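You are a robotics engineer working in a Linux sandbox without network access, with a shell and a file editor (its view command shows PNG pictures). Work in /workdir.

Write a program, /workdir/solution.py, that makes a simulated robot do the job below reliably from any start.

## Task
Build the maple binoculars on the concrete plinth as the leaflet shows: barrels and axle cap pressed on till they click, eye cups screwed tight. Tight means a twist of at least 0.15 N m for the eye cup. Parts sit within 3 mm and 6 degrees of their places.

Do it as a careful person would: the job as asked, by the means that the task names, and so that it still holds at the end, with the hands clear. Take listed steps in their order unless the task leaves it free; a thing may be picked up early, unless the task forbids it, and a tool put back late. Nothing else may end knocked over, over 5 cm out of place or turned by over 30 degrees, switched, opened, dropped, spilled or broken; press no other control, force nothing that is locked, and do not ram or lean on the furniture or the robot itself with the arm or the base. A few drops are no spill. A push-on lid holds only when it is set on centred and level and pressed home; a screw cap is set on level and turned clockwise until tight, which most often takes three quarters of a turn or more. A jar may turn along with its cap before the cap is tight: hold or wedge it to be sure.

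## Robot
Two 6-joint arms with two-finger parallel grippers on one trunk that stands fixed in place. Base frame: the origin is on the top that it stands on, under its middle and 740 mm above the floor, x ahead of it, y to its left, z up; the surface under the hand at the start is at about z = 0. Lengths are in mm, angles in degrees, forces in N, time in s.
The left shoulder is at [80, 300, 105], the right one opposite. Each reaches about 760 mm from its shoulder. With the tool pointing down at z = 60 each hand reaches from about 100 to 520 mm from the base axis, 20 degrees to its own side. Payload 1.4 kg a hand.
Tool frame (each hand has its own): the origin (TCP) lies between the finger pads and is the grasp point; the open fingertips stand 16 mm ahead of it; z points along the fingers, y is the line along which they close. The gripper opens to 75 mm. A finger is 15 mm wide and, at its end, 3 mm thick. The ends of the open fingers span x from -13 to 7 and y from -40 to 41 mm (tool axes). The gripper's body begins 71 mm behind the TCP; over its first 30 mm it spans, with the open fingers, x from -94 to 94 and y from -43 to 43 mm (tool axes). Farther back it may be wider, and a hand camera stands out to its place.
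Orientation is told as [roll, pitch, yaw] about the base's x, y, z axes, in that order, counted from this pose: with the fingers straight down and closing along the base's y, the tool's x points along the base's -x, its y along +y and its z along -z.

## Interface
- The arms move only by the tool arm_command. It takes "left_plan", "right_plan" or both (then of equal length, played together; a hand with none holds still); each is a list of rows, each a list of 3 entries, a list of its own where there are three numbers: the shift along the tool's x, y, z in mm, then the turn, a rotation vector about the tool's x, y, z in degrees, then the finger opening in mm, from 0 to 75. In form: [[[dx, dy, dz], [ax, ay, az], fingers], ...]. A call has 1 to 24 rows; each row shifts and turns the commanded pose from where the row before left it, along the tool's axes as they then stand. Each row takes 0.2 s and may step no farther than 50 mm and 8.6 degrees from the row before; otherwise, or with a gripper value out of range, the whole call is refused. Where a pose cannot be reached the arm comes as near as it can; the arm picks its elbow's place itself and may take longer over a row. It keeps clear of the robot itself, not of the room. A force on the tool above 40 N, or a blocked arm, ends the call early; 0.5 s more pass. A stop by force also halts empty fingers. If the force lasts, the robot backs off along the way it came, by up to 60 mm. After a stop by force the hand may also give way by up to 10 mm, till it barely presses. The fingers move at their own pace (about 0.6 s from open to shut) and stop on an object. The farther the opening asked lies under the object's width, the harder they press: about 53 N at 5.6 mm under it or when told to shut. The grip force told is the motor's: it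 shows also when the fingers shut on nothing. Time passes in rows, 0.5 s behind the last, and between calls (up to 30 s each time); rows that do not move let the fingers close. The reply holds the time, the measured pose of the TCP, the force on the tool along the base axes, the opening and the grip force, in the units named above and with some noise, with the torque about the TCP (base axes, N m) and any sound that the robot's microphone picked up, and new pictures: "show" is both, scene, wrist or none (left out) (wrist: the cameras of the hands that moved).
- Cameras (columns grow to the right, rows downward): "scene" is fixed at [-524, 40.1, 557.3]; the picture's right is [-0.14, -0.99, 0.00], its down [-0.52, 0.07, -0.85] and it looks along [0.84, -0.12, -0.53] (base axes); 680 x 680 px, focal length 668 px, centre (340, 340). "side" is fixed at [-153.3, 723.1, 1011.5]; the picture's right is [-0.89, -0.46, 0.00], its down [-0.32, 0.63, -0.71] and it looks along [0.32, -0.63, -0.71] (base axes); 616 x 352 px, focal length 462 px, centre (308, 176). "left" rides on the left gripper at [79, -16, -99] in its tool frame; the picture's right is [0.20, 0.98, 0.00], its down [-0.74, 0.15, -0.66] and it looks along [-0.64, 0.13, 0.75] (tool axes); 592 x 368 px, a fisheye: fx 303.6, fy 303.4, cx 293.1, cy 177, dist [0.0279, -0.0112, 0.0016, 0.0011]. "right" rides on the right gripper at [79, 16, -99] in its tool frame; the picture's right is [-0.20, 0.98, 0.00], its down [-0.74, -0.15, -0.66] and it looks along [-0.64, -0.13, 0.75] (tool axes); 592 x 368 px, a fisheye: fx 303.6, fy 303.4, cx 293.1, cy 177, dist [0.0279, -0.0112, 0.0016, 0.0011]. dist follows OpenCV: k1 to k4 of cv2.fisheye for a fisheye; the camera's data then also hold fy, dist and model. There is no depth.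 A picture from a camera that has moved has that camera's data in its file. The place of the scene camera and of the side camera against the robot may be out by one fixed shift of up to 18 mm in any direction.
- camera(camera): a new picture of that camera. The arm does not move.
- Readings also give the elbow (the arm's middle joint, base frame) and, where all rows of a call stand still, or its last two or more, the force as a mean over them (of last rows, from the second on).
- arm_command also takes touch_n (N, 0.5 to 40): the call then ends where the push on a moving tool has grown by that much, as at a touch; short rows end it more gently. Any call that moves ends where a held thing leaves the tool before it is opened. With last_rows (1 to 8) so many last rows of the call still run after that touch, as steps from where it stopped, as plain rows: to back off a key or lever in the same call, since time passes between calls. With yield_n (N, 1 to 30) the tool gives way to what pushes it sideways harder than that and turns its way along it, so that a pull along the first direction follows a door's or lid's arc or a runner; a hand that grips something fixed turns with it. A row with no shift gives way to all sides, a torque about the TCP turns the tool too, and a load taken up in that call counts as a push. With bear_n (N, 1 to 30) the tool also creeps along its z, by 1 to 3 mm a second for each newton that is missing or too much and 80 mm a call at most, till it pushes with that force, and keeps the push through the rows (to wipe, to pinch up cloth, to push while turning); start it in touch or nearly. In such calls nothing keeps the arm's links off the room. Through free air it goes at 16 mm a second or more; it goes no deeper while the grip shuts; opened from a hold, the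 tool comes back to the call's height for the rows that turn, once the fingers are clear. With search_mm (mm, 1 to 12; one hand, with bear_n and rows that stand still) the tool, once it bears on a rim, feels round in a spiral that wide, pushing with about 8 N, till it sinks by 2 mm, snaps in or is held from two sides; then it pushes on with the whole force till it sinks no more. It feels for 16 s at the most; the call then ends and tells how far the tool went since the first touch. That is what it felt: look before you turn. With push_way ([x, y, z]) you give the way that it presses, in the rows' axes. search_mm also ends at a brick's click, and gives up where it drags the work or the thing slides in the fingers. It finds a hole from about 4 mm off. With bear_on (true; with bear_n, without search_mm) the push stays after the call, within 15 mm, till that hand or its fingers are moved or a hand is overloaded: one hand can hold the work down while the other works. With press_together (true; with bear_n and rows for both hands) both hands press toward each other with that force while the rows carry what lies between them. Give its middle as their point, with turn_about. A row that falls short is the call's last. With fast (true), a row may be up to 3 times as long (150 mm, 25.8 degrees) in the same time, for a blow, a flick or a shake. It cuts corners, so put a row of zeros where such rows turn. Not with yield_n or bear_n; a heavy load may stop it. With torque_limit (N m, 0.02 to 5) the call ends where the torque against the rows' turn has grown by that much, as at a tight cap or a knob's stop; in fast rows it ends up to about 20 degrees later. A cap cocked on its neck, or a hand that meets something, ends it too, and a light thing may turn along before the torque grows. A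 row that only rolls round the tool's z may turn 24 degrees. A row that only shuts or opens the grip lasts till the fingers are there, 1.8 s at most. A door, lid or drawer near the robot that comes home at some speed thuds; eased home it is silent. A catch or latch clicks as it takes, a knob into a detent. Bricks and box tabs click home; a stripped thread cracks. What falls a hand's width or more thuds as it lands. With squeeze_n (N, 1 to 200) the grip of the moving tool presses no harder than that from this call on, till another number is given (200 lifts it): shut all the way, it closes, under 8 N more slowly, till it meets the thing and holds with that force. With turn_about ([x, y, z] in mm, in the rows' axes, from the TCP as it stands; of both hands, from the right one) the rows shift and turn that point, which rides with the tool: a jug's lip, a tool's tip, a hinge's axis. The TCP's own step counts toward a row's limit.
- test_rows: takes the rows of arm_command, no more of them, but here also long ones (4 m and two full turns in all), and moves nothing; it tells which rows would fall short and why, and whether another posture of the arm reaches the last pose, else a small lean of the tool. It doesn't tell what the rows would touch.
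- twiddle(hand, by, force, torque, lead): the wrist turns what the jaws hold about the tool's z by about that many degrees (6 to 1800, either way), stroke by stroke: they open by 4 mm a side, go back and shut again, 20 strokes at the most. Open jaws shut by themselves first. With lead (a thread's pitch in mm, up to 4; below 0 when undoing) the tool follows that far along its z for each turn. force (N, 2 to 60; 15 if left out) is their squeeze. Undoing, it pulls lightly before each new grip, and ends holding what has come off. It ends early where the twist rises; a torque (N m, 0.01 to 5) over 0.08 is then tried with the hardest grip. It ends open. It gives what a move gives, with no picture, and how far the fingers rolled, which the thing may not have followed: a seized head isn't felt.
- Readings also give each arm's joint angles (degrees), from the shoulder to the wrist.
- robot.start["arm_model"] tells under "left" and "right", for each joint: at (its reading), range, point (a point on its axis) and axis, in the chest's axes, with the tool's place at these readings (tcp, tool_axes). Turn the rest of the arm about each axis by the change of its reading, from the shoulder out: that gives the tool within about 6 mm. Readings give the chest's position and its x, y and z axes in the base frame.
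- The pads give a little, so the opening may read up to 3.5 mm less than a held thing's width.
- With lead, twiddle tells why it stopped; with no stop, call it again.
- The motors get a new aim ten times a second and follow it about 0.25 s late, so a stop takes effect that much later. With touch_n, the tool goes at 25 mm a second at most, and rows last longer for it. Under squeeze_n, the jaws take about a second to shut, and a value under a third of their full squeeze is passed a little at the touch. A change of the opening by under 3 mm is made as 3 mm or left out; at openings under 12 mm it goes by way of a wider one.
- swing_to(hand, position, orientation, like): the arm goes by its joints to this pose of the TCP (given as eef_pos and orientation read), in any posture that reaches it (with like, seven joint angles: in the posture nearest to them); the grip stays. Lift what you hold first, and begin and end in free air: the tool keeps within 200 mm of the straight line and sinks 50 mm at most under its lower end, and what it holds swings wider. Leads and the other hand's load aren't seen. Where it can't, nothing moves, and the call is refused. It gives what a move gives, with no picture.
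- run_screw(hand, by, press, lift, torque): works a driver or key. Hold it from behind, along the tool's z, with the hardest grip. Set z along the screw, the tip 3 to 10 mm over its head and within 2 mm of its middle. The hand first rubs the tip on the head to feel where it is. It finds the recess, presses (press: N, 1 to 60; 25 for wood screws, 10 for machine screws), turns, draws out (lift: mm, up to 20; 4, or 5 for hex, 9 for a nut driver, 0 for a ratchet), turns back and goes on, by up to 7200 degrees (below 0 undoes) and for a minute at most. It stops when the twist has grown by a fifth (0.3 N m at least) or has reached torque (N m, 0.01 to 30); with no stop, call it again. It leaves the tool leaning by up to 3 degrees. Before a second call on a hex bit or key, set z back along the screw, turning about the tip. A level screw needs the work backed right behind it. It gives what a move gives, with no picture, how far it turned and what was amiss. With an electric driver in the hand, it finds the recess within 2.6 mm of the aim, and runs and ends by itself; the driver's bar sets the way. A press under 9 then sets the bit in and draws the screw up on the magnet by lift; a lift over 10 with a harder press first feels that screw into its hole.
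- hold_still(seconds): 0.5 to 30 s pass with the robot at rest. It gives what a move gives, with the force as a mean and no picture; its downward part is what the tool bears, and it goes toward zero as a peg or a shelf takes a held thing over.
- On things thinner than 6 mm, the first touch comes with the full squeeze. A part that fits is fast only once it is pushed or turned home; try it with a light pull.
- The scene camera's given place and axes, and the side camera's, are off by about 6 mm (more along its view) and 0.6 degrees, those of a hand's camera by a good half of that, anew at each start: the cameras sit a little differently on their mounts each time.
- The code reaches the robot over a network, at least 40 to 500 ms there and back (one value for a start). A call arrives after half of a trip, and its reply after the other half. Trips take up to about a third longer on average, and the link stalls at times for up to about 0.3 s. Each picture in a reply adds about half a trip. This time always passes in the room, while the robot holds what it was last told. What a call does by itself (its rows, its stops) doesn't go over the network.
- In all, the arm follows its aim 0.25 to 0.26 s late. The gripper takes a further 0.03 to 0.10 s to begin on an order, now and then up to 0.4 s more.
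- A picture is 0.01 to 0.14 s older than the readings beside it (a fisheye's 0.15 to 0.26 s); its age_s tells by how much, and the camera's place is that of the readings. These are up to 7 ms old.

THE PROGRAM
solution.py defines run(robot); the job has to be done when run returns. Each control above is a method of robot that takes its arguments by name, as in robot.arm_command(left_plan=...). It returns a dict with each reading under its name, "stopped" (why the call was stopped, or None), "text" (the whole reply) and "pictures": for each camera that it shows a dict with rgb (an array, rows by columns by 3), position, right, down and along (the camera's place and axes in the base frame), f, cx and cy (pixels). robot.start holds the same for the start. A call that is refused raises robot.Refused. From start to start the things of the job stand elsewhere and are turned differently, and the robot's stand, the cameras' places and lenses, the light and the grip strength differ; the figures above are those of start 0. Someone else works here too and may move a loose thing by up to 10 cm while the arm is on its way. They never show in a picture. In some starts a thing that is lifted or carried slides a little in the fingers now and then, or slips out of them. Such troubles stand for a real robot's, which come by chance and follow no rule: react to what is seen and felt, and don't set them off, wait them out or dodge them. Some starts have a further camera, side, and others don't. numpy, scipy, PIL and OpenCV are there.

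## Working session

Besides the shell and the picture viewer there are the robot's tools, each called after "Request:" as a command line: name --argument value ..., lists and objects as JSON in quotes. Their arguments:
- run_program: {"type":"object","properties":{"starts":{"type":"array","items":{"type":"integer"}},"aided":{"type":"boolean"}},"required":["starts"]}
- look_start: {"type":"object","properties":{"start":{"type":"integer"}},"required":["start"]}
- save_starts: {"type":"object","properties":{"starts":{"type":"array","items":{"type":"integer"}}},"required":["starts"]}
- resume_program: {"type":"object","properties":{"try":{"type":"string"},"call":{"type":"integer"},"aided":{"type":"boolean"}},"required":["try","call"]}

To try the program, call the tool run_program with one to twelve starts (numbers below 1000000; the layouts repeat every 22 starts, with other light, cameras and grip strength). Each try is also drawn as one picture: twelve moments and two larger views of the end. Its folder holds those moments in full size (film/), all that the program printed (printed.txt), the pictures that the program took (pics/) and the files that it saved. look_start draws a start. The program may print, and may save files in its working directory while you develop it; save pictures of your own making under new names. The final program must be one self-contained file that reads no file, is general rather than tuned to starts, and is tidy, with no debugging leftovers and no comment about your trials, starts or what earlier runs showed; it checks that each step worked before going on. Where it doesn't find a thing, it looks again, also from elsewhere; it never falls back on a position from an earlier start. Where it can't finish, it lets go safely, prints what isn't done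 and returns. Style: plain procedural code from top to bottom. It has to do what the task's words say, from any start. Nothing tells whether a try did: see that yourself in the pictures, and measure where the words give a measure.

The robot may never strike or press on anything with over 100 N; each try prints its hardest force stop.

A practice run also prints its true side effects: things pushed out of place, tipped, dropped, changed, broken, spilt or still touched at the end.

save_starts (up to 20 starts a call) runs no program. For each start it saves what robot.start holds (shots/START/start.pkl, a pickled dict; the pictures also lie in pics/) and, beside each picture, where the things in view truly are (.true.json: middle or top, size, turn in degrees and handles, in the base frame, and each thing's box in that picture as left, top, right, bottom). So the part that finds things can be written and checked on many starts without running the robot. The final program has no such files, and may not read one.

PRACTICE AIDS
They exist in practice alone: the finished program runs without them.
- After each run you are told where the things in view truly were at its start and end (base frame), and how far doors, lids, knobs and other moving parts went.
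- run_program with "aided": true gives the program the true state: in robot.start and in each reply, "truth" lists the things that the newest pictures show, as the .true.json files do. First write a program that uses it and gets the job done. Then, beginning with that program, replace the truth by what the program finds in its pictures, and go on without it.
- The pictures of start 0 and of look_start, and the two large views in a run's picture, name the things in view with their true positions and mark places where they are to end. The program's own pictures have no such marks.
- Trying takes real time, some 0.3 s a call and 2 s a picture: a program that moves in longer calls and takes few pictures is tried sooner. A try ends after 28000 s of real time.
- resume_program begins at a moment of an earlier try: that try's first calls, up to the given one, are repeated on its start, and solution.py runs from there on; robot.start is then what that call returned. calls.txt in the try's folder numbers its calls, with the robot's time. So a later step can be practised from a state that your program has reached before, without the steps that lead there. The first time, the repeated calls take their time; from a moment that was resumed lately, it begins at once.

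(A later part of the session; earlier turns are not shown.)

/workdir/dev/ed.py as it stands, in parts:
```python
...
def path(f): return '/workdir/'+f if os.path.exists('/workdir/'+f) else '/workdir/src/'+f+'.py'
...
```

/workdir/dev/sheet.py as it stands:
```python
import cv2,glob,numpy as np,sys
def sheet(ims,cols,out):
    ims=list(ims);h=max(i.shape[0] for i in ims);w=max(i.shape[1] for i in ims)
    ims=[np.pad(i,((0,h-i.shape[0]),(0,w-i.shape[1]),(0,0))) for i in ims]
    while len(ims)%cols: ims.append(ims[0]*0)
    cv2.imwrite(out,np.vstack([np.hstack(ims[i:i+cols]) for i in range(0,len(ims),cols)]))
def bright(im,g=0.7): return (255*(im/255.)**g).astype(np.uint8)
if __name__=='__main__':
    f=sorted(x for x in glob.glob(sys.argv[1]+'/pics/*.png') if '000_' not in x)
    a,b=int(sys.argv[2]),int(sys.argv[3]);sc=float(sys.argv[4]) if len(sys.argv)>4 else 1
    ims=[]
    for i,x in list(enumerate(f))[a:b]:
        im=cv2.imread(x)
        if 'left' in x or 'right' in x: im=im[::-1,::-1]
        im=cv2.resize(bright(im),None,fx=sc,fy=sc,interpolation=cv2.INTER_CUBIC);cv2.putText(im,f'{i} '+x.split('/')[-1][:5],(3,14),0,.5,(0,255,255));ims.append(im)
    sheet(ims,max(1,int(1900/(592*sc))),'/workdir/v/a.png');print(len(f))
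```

```bash
cd /workdir; ls runs/041_start51/film | head -20; ls shots/7/pics; python3 - <<'E'
import sys;sys.path.insert(0,'dev')
from dv import *
fs=sorted(glob.glob('runs/041_start51/film/*'))
ims=[cv2.resize(bright(cv2.imread(f)),(700,700)) for f in fs[:2]]+[cv2.resize(bright(cv2.imread(f)),(700,700)) for f in glob.glob('shots/7/pics/*scene.png')+glob.glob('shots/0/pics/*scene.png')]
sheet(ims,2,'v/a.png')
E
```

```text
00_0s.png
01_34s.png
02_101s.png
03_142s.png
04_203s.png
05_284s.png
06_451s.png
07_629s.png
08_783s.png
09_920s.png
10_1135s.png
11_1330s.png
000_left.json
000_left.png
000_left.true.json
000_right.json
000_right.png
000_right.true.json
000_scene.json
000_scene.png
000_scene.true.json
000_side.json
000_side.png
000_side.true.json
```

View /workdir/v/a.png

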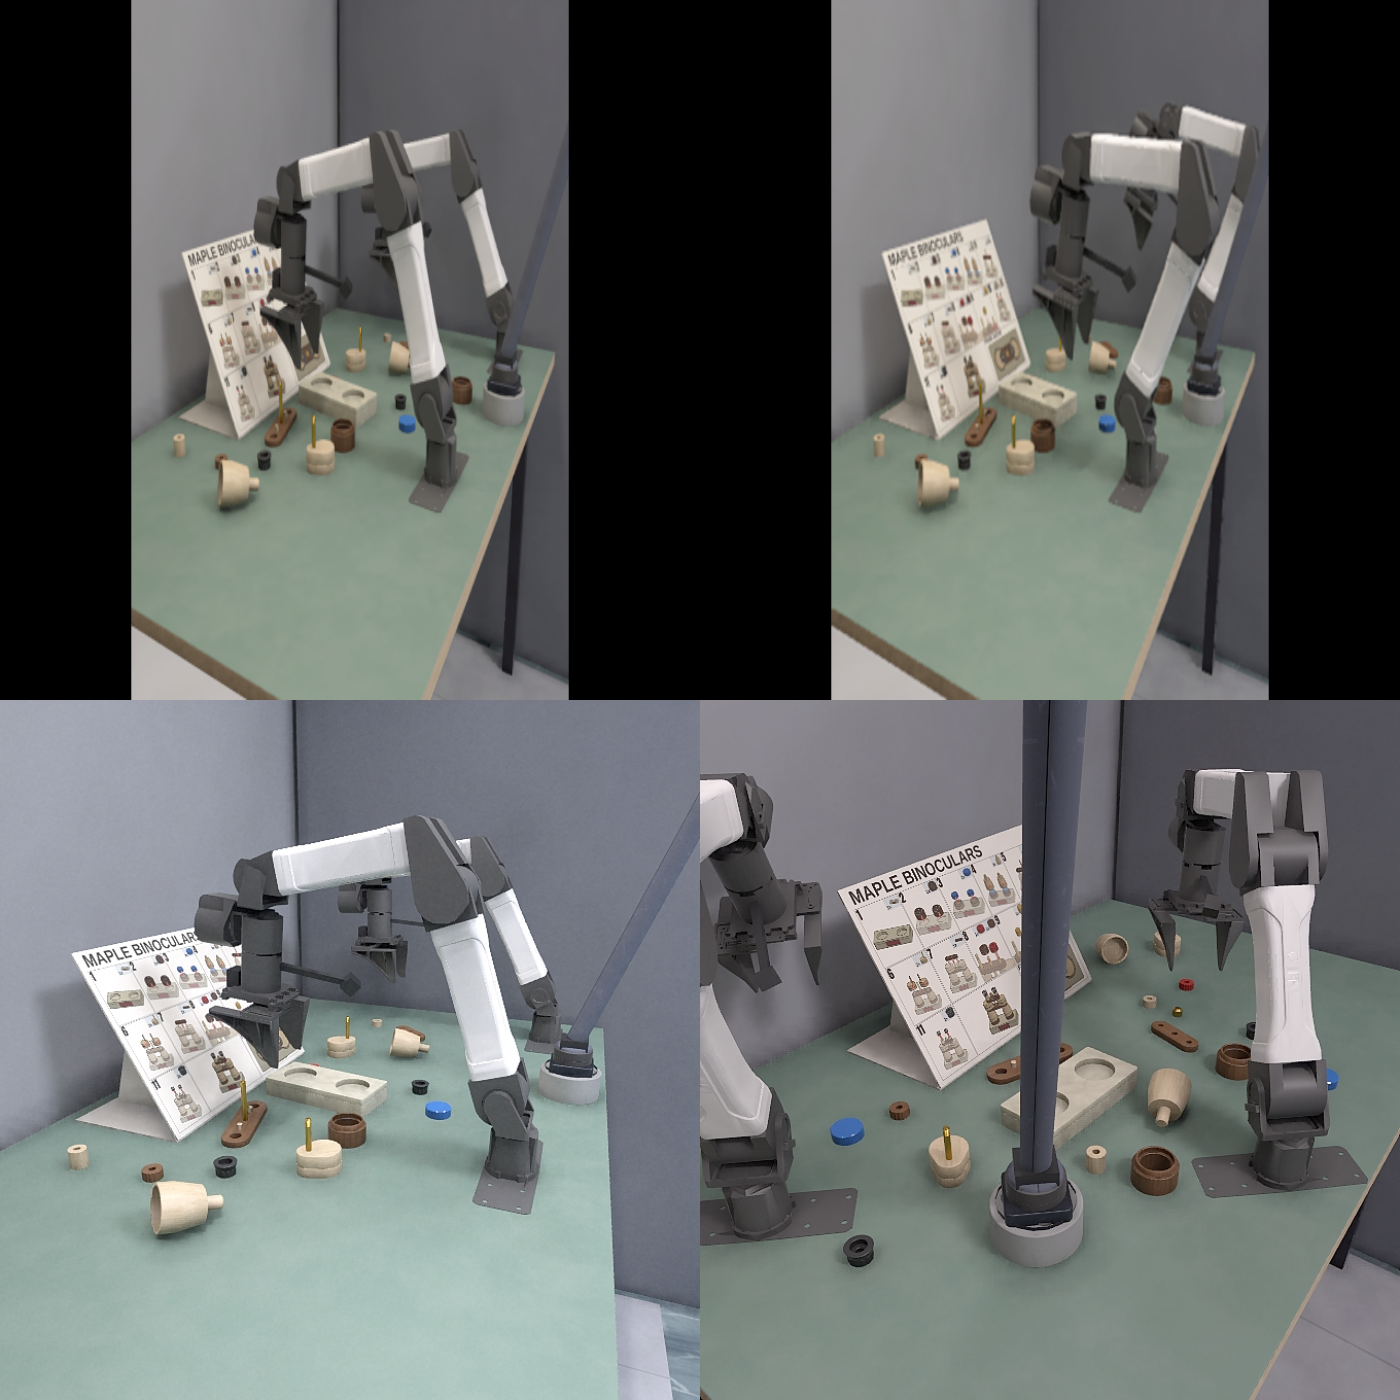

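```bash
cd /workdir; wc -l src/*; cat src/1_base.py src/2_arm.py
```

```text
   253 src/1_base.py
   154 src/2_arm.py
   437 src/3_see.py
   166 src/4_find.py
   339 src/5_move.py
   260 src/6_survey.py
   281 src/7_hand.py
   541 src/8_build.py
   152 src/9_run.py
  2583 total
"""Builds the maple binoculars on the concrete plinth, as the leaflet shows.

The hand cameras find the parts by colour and outline. Every picture is matched
against edge models of the parts, and one Kalman filter keeps both the parts'
poses and the errors of the arms' readings. Each part is then gripped, measured
in the hand, lined up over its place, put on, and checked.

Lengths are in mm, angles in degrees, forces in N. A pose is a 4 x 4 matrix.
"""
import itertools
from types import SimpleNamespace as Record

import cv2
import numpy as np
from numpy.linalg import inv, norm
from scipy.linalg import block_diag
from scipy.spatial import ConvexHull

DEG = np.pi / 180
UP = np.array([0.0, 0.0, 1.0])
job = Record()  # all that is known about the robot and the table; filled by begin()


class Trouble(Exception):
    """A step has not worked."""


# ---------------------------------------------------------------- poses

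def rotation(vector):
    return cv2.Rodrigues(np.array(vector, float) * DEG)[0]


def rotvec(matrix):
    return cv2.Rodrigues(np.ascontiguousarray(matrix[:3, :3]))[0].ravel() / DEG


def shift(x=0.0, y=0.0, z=0.0):
    pose = np.eye(4)
    pose[:3, 3] = x, y, z
    return pose


def turn(axis, angle):
    """The pose, or array of poses, turned about axis 0, 1 or 2."""
    angle = np.asarray(angle, float) * DEG
    i, j = (axis + 1) % 3, (axis + 2) % 3
    pose = np.zeros(angle.shape + (4, 4))
    pose[..., axis, axis] = pose[..., 3, 3] = 1
    pose[..., i, i] = pose[..., j, j] = np.cos(angle)
    pose[..., j, i] = np.sin(angle)
    pose[..., i, j] = -np.sin(angle)
    return pose


def apply(pose, points):
    return points @ np.swapaxes(pose[..., :3, :3], -1, -2) + (
        pose[:3, 3] if pose.ndim == 2 else pose[..., None, :3, 3])


def nudge(pose, step):
    """The pose shifted by step[:3] and turned about its own origin by step[3:]."""
    moved = pose.copy()
    moved[:3, 3] += step[:3]
    moved[:3, :3] = rotation(step[3:]) @ pose[:3, :3]
    return moved


def gap(start, end):
    """The step that nudges start into end."""
    return np.r_[end[:3, 3] - start[:3, 3], rotvec(end[:3, :3] @ start[:3, :3].T)]


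def lever(offset):
    """Maps a step of a body to the step of its point at this offset."""
    matrix = np.eye(6)
    matrix[:3, 3:] = np.cross(np.eye(3), offset).T * DEG
    return matrix


def unit(vectors):
    return vectors / (norm(vectors, axis=-1, keepdims=True) + 1e-12)


def wrap(angle, period=360):
    return (angle + period / 2) % period - period / 2


def heading(vector):
    return np.arctan2(vector[1], vector[0]) / DEG


def slant(pose):
    """The angle between the pose's z and the vertical."""
    return np.arccos(np.clip(pose[2, 2], -1, 1)) / DEG


def grid(*axes):
    return np.stack(np.meshgrid(*axes, indexing="ij"), -1).reshape(-1, len(axes)).astype(float)


# ---------------------------------------------------------------- the shapes of the parts

AROUND = turn(2, np.arange(1, 360, 2))[:, :2, 0]
CHAMFER = 0.4


def solid(z0, z1, r0, r1=None, x=(0, 0), y=0, narrow=0.0, holes=(), chamfers=(CHAMFER, CHAMFER)):
    """A layer of a part: all within a radius of a flat core, less round holes (x, radius).

    The radius goes from r0 at the bottom to r1 at the top, and loses narrow per mm of x.
    The outer edges at the bottom and at the top lose the chamfers.
    """
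    return Record(z0=z0, z1=z1, r0=r0, r1=r0 if r1 is None else r1, x0=x[0], x1=x[1], y=y,
                  narrow=narrow, holes=holes, chamfers=chamfers)


def side_distance(layer, points):
    x, y, z = points[..., 0], np.abs(points[..., 1]), points[..., 2]
    core = np.minimum(np.maximum(x - 1.08 * layer.narrow * y, layer.x0), layer.x1)
    radius = layer.r0 - layer.narrow * (core - layer.x0)
    if layer.r1 != layer.r0:
        radius = radius + np.interp(z, [layer.z0, layer.z1], [0, layer.r1 - layer.r0])
    return np.hypot(x - core, np.maximum(y - layer.y, 0)) - radius


def distance_to(layers, points):
    """The signed distance of points from a shape whose holes are filled."""
    nearest = np.full(points.shape[:-1], np.inf)
    for layer in layers:
        side = side_distance(layer, points)
        level = np.maximum(layer.z0 - points[..., 2], points[..., 2] - layer.z1)
        both = np.hypot(np.maximum(side, 0), np.maximum(level, 0))
        nearest = np.minimum(nearest, both + np.minimum(np.maximum(side, level), 0))
    return nearest


def filled(layers, points):
    result = np.zeros(len(points), bool)
    for layer in layers:
        inside = (side_distance(layer, points) < 0) & (points[:, 2] > layer.z0) & (points[:, 2] < layer.z1)
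        for x, radius in layer.holes:
            inside &= np.hypot(points[:, 0] - x, points[:, 1]) > radius
        result |= inside
    return result


def outline(layer, radius):
    """The points of a layer's outline that face the directions AROUND."""
    x = np.where(AROUND[:, 0] > layer.narrow, layer.x1, layer.x0)
    core = np.c_[x, np.sign(AROUND[:, 1]) * layer.y]
    return core + AROUND * (radius - layer.narrow * (x - layer.x0))[:, None]


def spread(loop, z, spacing):
    """Evenly spaced points on a closed line at height z, with their tangents."""
    loop = np.vstack([loop, loop[:1]])
    length = np.r_[0, np.cumsum(norm(np.diff(loop, axis=0), axis=1))]
    count = int(np.clip(length[-1] / spacing, 12, 110))
    at = (np.arange(count) + 0.5) * length[-1] / count
    before, after = (np.c_[np.interp(at + d, length, loop[:, 0]), np.interp(at + d, length, loop[:, 1]),
                           np.full(count, z)] for d in (-0.3, 0.3))
    return (before + after) / 2, unit(after - before) * length[-1] / count


def rims(layers):
    """Points on a shape's edges, tangents as long as their spacing, and for outer corners the faces' normals and chamfer."""
    found = []
    for layer in layers:
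        for z, radius, outer in zip((layer.z0, layer.z1), (layer.r0, layer.r1), layer.chamfers):
            for loop, chamfer in [(outline(layer, radius), outer)] + [(AROUND * r + [x, 0], CHAMFER) for x, r in layer.holes]:
                on, along = spread(loop, z, 2.5)
                faces = np.stack([np.cross(unit(along), UP), np.tile(UP, (len(on), 1))], 1)
                signs = grid((-1, 1), (-1, 1))
                inside = np.array([filled(layers, on - (sign * [0.5, 0.1]) @ faces) for sign in signs]).T
                faces *= (inside @ signs * (inside.sum(1, keepdims=True) == 1))[..., None]
                edge = inside.sum(1) % 2 == 1
                found.append((on[edge], along[edge], faces[edge], np.full((edge.sum(), 1), chamfer)))
    return [np.concatenate(column) for column in zip(*found)]


def packing(layers):
    """Balls that cover a shape's surface, as rows of x, y, z and radius."""
    rows = []
    for layer in layers:
        radius = max(layer.r0, layer.r1)
        spans = ((layer.x0 - radius, layer.x1 + radius), (-layer.y - radius, layer.y + radius), (layer.z0, layer.z1))
        rows.append(grid(*[np.linspace(a + 3, b - 3, int((b - a) / 9) + 2) if b - a > 9 else [(a + b) / 2]
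                           for a, b in spans]))
    centres = np.vstack(rows)
    centres = centres[np.abs(distance_to(layers, centres) + 4) < 5]
    return np.c_[centres, np.full(len(centres), 5)]


def touch_down(form, pose):
    """The pose lowered or raised till a shape touches the table."""
    return shift(z=-apply(pose, form.skin)[:, 2].min()) @ pose


def tipped(form, angle, side):
    """The pose of a shape on the table that is tipped by an angle, towards a heading in its own axes."""
    return touch_down(form, turn(1, angle) @ turn(2, -side))


def shape(colour, layers, period=0, falls=()):
    """A kind of part. It looks alike every period degrees about its z (0: round).

    falls gives the angle and the side to which it is tipped, for each way that it may lie.
    """
    hulls = [np.vstack([np.c_[outline(layer, r)[::6], np.full(30, z)]
                        for z, r in ((layer.z0, layer.r0), (layer.z1, layer.r1))]) for layer in layers]
    skin = np.vstack(hulls)
    middle = (skin.min(0) + skin.max(0)) / 2
    form = Record(colour=colour, layers=layers, period=period, rims=rims(layers), balls=packing(layers), hulls=hulls,
                  body=[hull for hull, layer in zip(hulls, layers) if layer.r0 + layer.y > 5],
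                  skin=skin, middle=middle, size=norm(skin - middle, axis=1).max())
    form.fallen = [tipped(form, *fall) for fall in falls]
    return form


def ring(colour, radius, height):
    return shape(colour, [solid(0, height, radius, holes=[(0, 4.4)], chamfers=(0.4, 0.7))], falls=[(90, 0)])


BARREL_X, PIN_X = 52, 32  # from the middle of the plinth to a barrel and to an eyepiece pin
SHAPES = {
    "plinth": shape("concrete", [
        solid(0, 22, 4.2, x=(-90.8, 90.8), y=40.8, chamfers=(0.1, 0)),
        solid(22, 32, 4.2, x=(-90.8, 90.8), y=40.8, holes=[(-BARREL_X, 28.5), (BARREL_X, 28.5)])], period=180),
    "lens hood": shape("walnut", [
        solid(0, 25.7, 27.9, holes=[(0, 18)]), solid(25.7, 32.9, 23.4, holes=[(0, 21.2)], chamfers=(0, 0.2))], falls=[(90, 0)]),
    "lens": shape("blue", [solid(0, 15, 20.5, chamfers=(1, 1.3))], falls=[(90, 0)]),
    "barrel": shape("maple", [
        solid(0, 15.2, 27.9, 28, holes=[(0, 24.6)], chamfers=(0.2, 0)), solid(15.2, 19.4, 28, 28.1),
        solid(19.4, 52, 28.1, 21.8, chamfers=(0, 0.7)), solid(52, 75, 8, chamfers=(0, 1.3))], falls=[(100.6, 0)]),
    "bridge": shape("walnut", [
        solid(0, 10, 20.7, x=(-BARREL_X, BARREL_X), holes=[(-BARREL_X, 8.6), (BARREL_X, 8.6)], chamfers=(0.4, 0.6)),
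        solid(10, 19, 3.9, x=(-30, -30), chamfers=(0, 1.2)), solid(10, 19, 3.9, x=(30, 30), chamfers=(0, 1.2)),
        solid(10, 74, 3.75, chamfers=(0, 1.2))], period=180, falls=[(105, 90)]),
    "prism housing": shape("maple", [
        solid(0, 31.8, 23.8, x=(0, 20), narrow=0.37, chamfers=(0.1, 0.5)),
        solid(31.8, 78, 3.75, x=(20, 20), chamfers=(0, 1.5))], period=360, falls=[(90, 68.3), (90, -68.3)]),
    "yoke": shape("walnut", [
        solid(0, 11, 14.8, x=(-PIN_X, PIN_X), holes=[(-PIN_X, 4.6), (0, 4.6), (PIN_X, 4.6)], chamfers=(0.4, 0.6))], period=180),
    "focus ring": ring("walnut", 13.1, 13),
    "dioptre ring": ring("red", 13.1, 12),
    "axle cap": shape("brass", [solid(0, 10.3, 7.8), solid(10.3, 14.3, 7.8, 4.8)], falls=[(90, 0)]),
    "long eyepiece": ring("maple", 11.95, 25.9),
    "short eyepiece": ring("maple", 11.95, 13.8),
    "eye cup": shape("black", [
        solid(0, 10, 13.2, holes=[(0, 4.35)]), solid(10, 17.8, 12.8, 15.6, holes=[(0, 9)])], falls=[(82, 0)]),
}
PAIRED = ("lens hood", "lens", "barrel", "prism housing", "eye cup")


# ---------------------------------------------------------------- the arms

JOINT_AXES = (2, 1, 1, 1, 0, 2)
LINKS = [shift(), shift(20, 0, 105.1), shift(0, 0, 264), shift(-60, 0, 245.05), shift(0, 0, 74), shift()]
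TOOL = shift(44, 0, 166.3)
DOWN = turn(1, 180)
LOWEST = np.array([-148, -88, 26, -88, -88, -118])  # a straighter elbow than this cannot be steered
HIGHEST = np.array([148, 118, 175, 88, 88, 118])

STIFFNESS = np.array([1.4, 1.4, 1.4, 0.175, 0.175, 0.175])  # N m for each degree that a joint trails its command
GIVE = np.array([0.35, 0.05, 0.04, 0.07, 0.11, 0.1])  # and how far the link then trails its reading

# What lies between an arm's readings and its true pose: where its base stands, the joints' zeros,
# their sag under load, a rest that is new in each picture, and how the camera sits on its mount.
ERRORS = 30
BASE, ZERO, FLEX, JITTER, MOUNT = (slice(i, i + 6) for i in range(0, ERRORS, 6))
ERROR_MEAN = np.r_[np.zeros(12), 0, 0.05, 0, 0.57, 1.0, 0, np.zeros(12)]
ERROR_SPREAD = np.array([6, 6, 6, 0.5, 0.5, 0.01,
                         1, 1, 1.5, 2.5, 2.5, 2.5,
                         0.01, 0.06, 0.1, 0.3, 0.5, 0.01,
                         0.06, 0.04, 0.05, 0.1, 0.1, 0.1,
                         2, 2, 2, 0.35, 0.35, 0.35])


def chain(base, joints):
    """The poses of the six links and of the tool, for one posture or an array of them."""
    poses = []
    for j, (link, axis) in enumerate(zip(LINKS, JOINT_AXES)):
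        base = base @ link @ turn(axis, joints[..., j])
        poses.append(base)
    return np.stack(poses + [base @ TOOL], -3)


def solve(base, tool):
    """The joint angles for a tool pose, or for an array of them; NaN where the arm is too short."""
    wrist = inv(base) @ tool @ inv(TOOL)
    x, y, z = (wrist[..., i, 3] for i in range(3))
    swivel = np.arctan2(y, x) / DEG
    hand = turn(2, -swivel) @ wrist
    pitch = np.arctan2(hand[..., 0, 2], hand[..., 2, 2]) % (2 * np.pi)
    out = np.hypot(x, y) - 20 - 74 * np.sin(pitch)
    up = z - 105.1 - 74 * np.cos(pitch)
    upper, fore = 264, np.hypot(60, 245.05)
    cosine = (out ** 2 + up ** 2 - upper ** 2 - fore ** 2) / (2 * upper * fore)
    bend = np.arccos(np.where(np.abs(cosine) <= 1, cosine, np.nan))
    shoulder = np.arctan2(out, up) - np.arctan2(fore * np.sin(bend), upper + fore * cosine)
    elbow = bend + np.arctan2(60, 245.05)
    return np.stack([swivel * DEG, shoulder, elbow, pitch - shoulder - elbow,
                     np.arcsin(-np.clip(hand[..., 1, 2], -1, 1)),
                     np.arctan2(hand[..., 1, 0], hand[..., 1, 1])], -1) / DEG


def joint_axes(poses):
    return np.stack([poses[..., j, :3, axis] for j, axis in enumerate(JOINT_AXES)], -2)


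def jacobian(poses, point):
    """How a point on the hand shifts and turns for a degree of each joint."""
    axes = joint_axes(poses)
    return np.vstack([np.cross(axes, point - poses[:6, :3, 3]).T * DEG, axes.T])


def loads(joints):
    """The torque of the arm's weight on each joint, in N m."""
    poses = chain(np.eye(4), joints)
    at = poses[..., :6, :3, 3]
    hand = (poses[..., 5, :, :] @ [8, 0, 70, 1])[..., None, :3]
    centres = np.concatenate([(at[..., :4, :] + at[..., 1:5, :]) / 2, at[..., 4:5, :], hand], -2)
    weights = 9.81 * np.array([0, 1.2, 1.0, 0.4, 0.4, 0.6])[:, None]
    carried = np.triu(np.ones((6, 6)))
    moments = carried @ (centres * weights) - at * (carried @ weights)
    return (np.cross(moments, -UP) * joint_axes(poses)).sum(-1) / 1000


def true_base(arm):
    return nudge(arm.base, arm.error[BASE])


def joint_error(arm, read):
    return arm.error[ZERO] + arm.error[FLEX] * loads(read) + arm.error[JITTER]


def posture(arm):
    """The joint angles as they truly stand."""
    return arm.read + joint_error(arm, arm.read)


def tool_pose(arm, joints=None):
    return chain(true_base(arm), posture(arm) if joints is None else joints)[..., 6, :, :]


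def mount(arm):
    return nudge(arm.mount, arm.error[MOUNT])


def slack(arm, joints):
    """How far the postures are from the nearest joint limit."""
    read = joints - arm.error[ZERO]
    return np.nan_to_num(np.minimum(read - LOWEST, HIGHEST - read).min(-1), nan=-99)


def pointing(yaw, tilt):
    """The tool with level closing line, its fingers leaning by tilt towards the heading yaw."""
    return turn(2, yaw) @ turn(1, -np.asarray(tilt)) @ DOWN


# ---------------------------------------------------------------- the shape of the hand

# Cuts through a finger: z, x of its back, and its inner and outer face counted from the half opening.
FINGER = np.array([(16, -5.5, 0, 2.7), (-10.8, -29, 1.2, 7.6), (-33, -48, 2.1, 16.7), (-58, -80, 3, 27)])
FINGER_FRONT = 7
PINCH = shift(0.7, 0, 10)  # the point between the pads that is put on a part's axis


def convex(corners):
    return Record(corners=corners, faces=np.unique(ConvexHull(corners).equations.round(4), axis=0))


def finger_piece(cuts, side):
    return convex(np.vstack([grid([back, FINGER_FRONT], [side * inner, side * outer], [z])
                             for z, back, inner, outer in cuts]))


FINGER_PIECES = [(side, finger_piece(cuts, side)) for side in (-1, 1) for cuts in (FINGER[:2], FINGER[1:])]
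HAND_PIECES = FINGER_PIECES + [(0, convex(grid([-10, 14], [-66, 66], [-100, -58])))]


def balls_along(start, end, radius, side=0, spacing=None):
    """Rows of x, y, z, radius, and the share of the half opening by which they move along y."""
    count = int(np.ceil(norm(np.subtract(end, start)) / (spacing or radius))) + 1
    return np.c_[np.linspace(start, end, count), np.tile([radius, side], (count, 1))]


def finger_balls(side):
    rows = []
    for z in (14.6, 11, 6, 0, -7, -15, -25, -36, -48, -58):
        back, inner, outer = (np.interp(-z, -FINGER[:, 0], FINGER[:, i]) for i in (1, 2, 3))
        radius, y = (outer - inner) / 2, side * (outer + inner) / 2
        rows.append(balls_along((back + radius, y, z), (FINGER_FRONT - radius, y, z), radius, side, 2 * radius + 1.5))
    return np.vstack(rows)


def hand_balls(camera):
    body = [balls_along((-72, y, -80), (-8, y, -80), 24, side=y / 41, spacing=32) for y in (-22, -7, 7, 22)]
    return np.vstack([finger_balls(-1), finger_balls(1)] + body + [
        balls_along((-44, 0, -120), (-44, 0, -166), 42), balls_along(camera, camera, 22),
        balls_along((0, camera[1], -130), (60, camera[1], -112), 14, spacing=20)])


LINK_BALLS = {1: balls_along((0, 0, 70), (0, 0, 230), 40),
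              2: np.vstack([balls_along((0, 0, 0), (-55, 0, 25), 60), balls_along((-60, 0, 65), (-60, 0, 245), 40)]),
              3: np.vstack([balls_along((0, 0, 37), (0, 0, 74), 40), balls_along((-35, 0, 74), (-60, 0, 74), 38)])}
```

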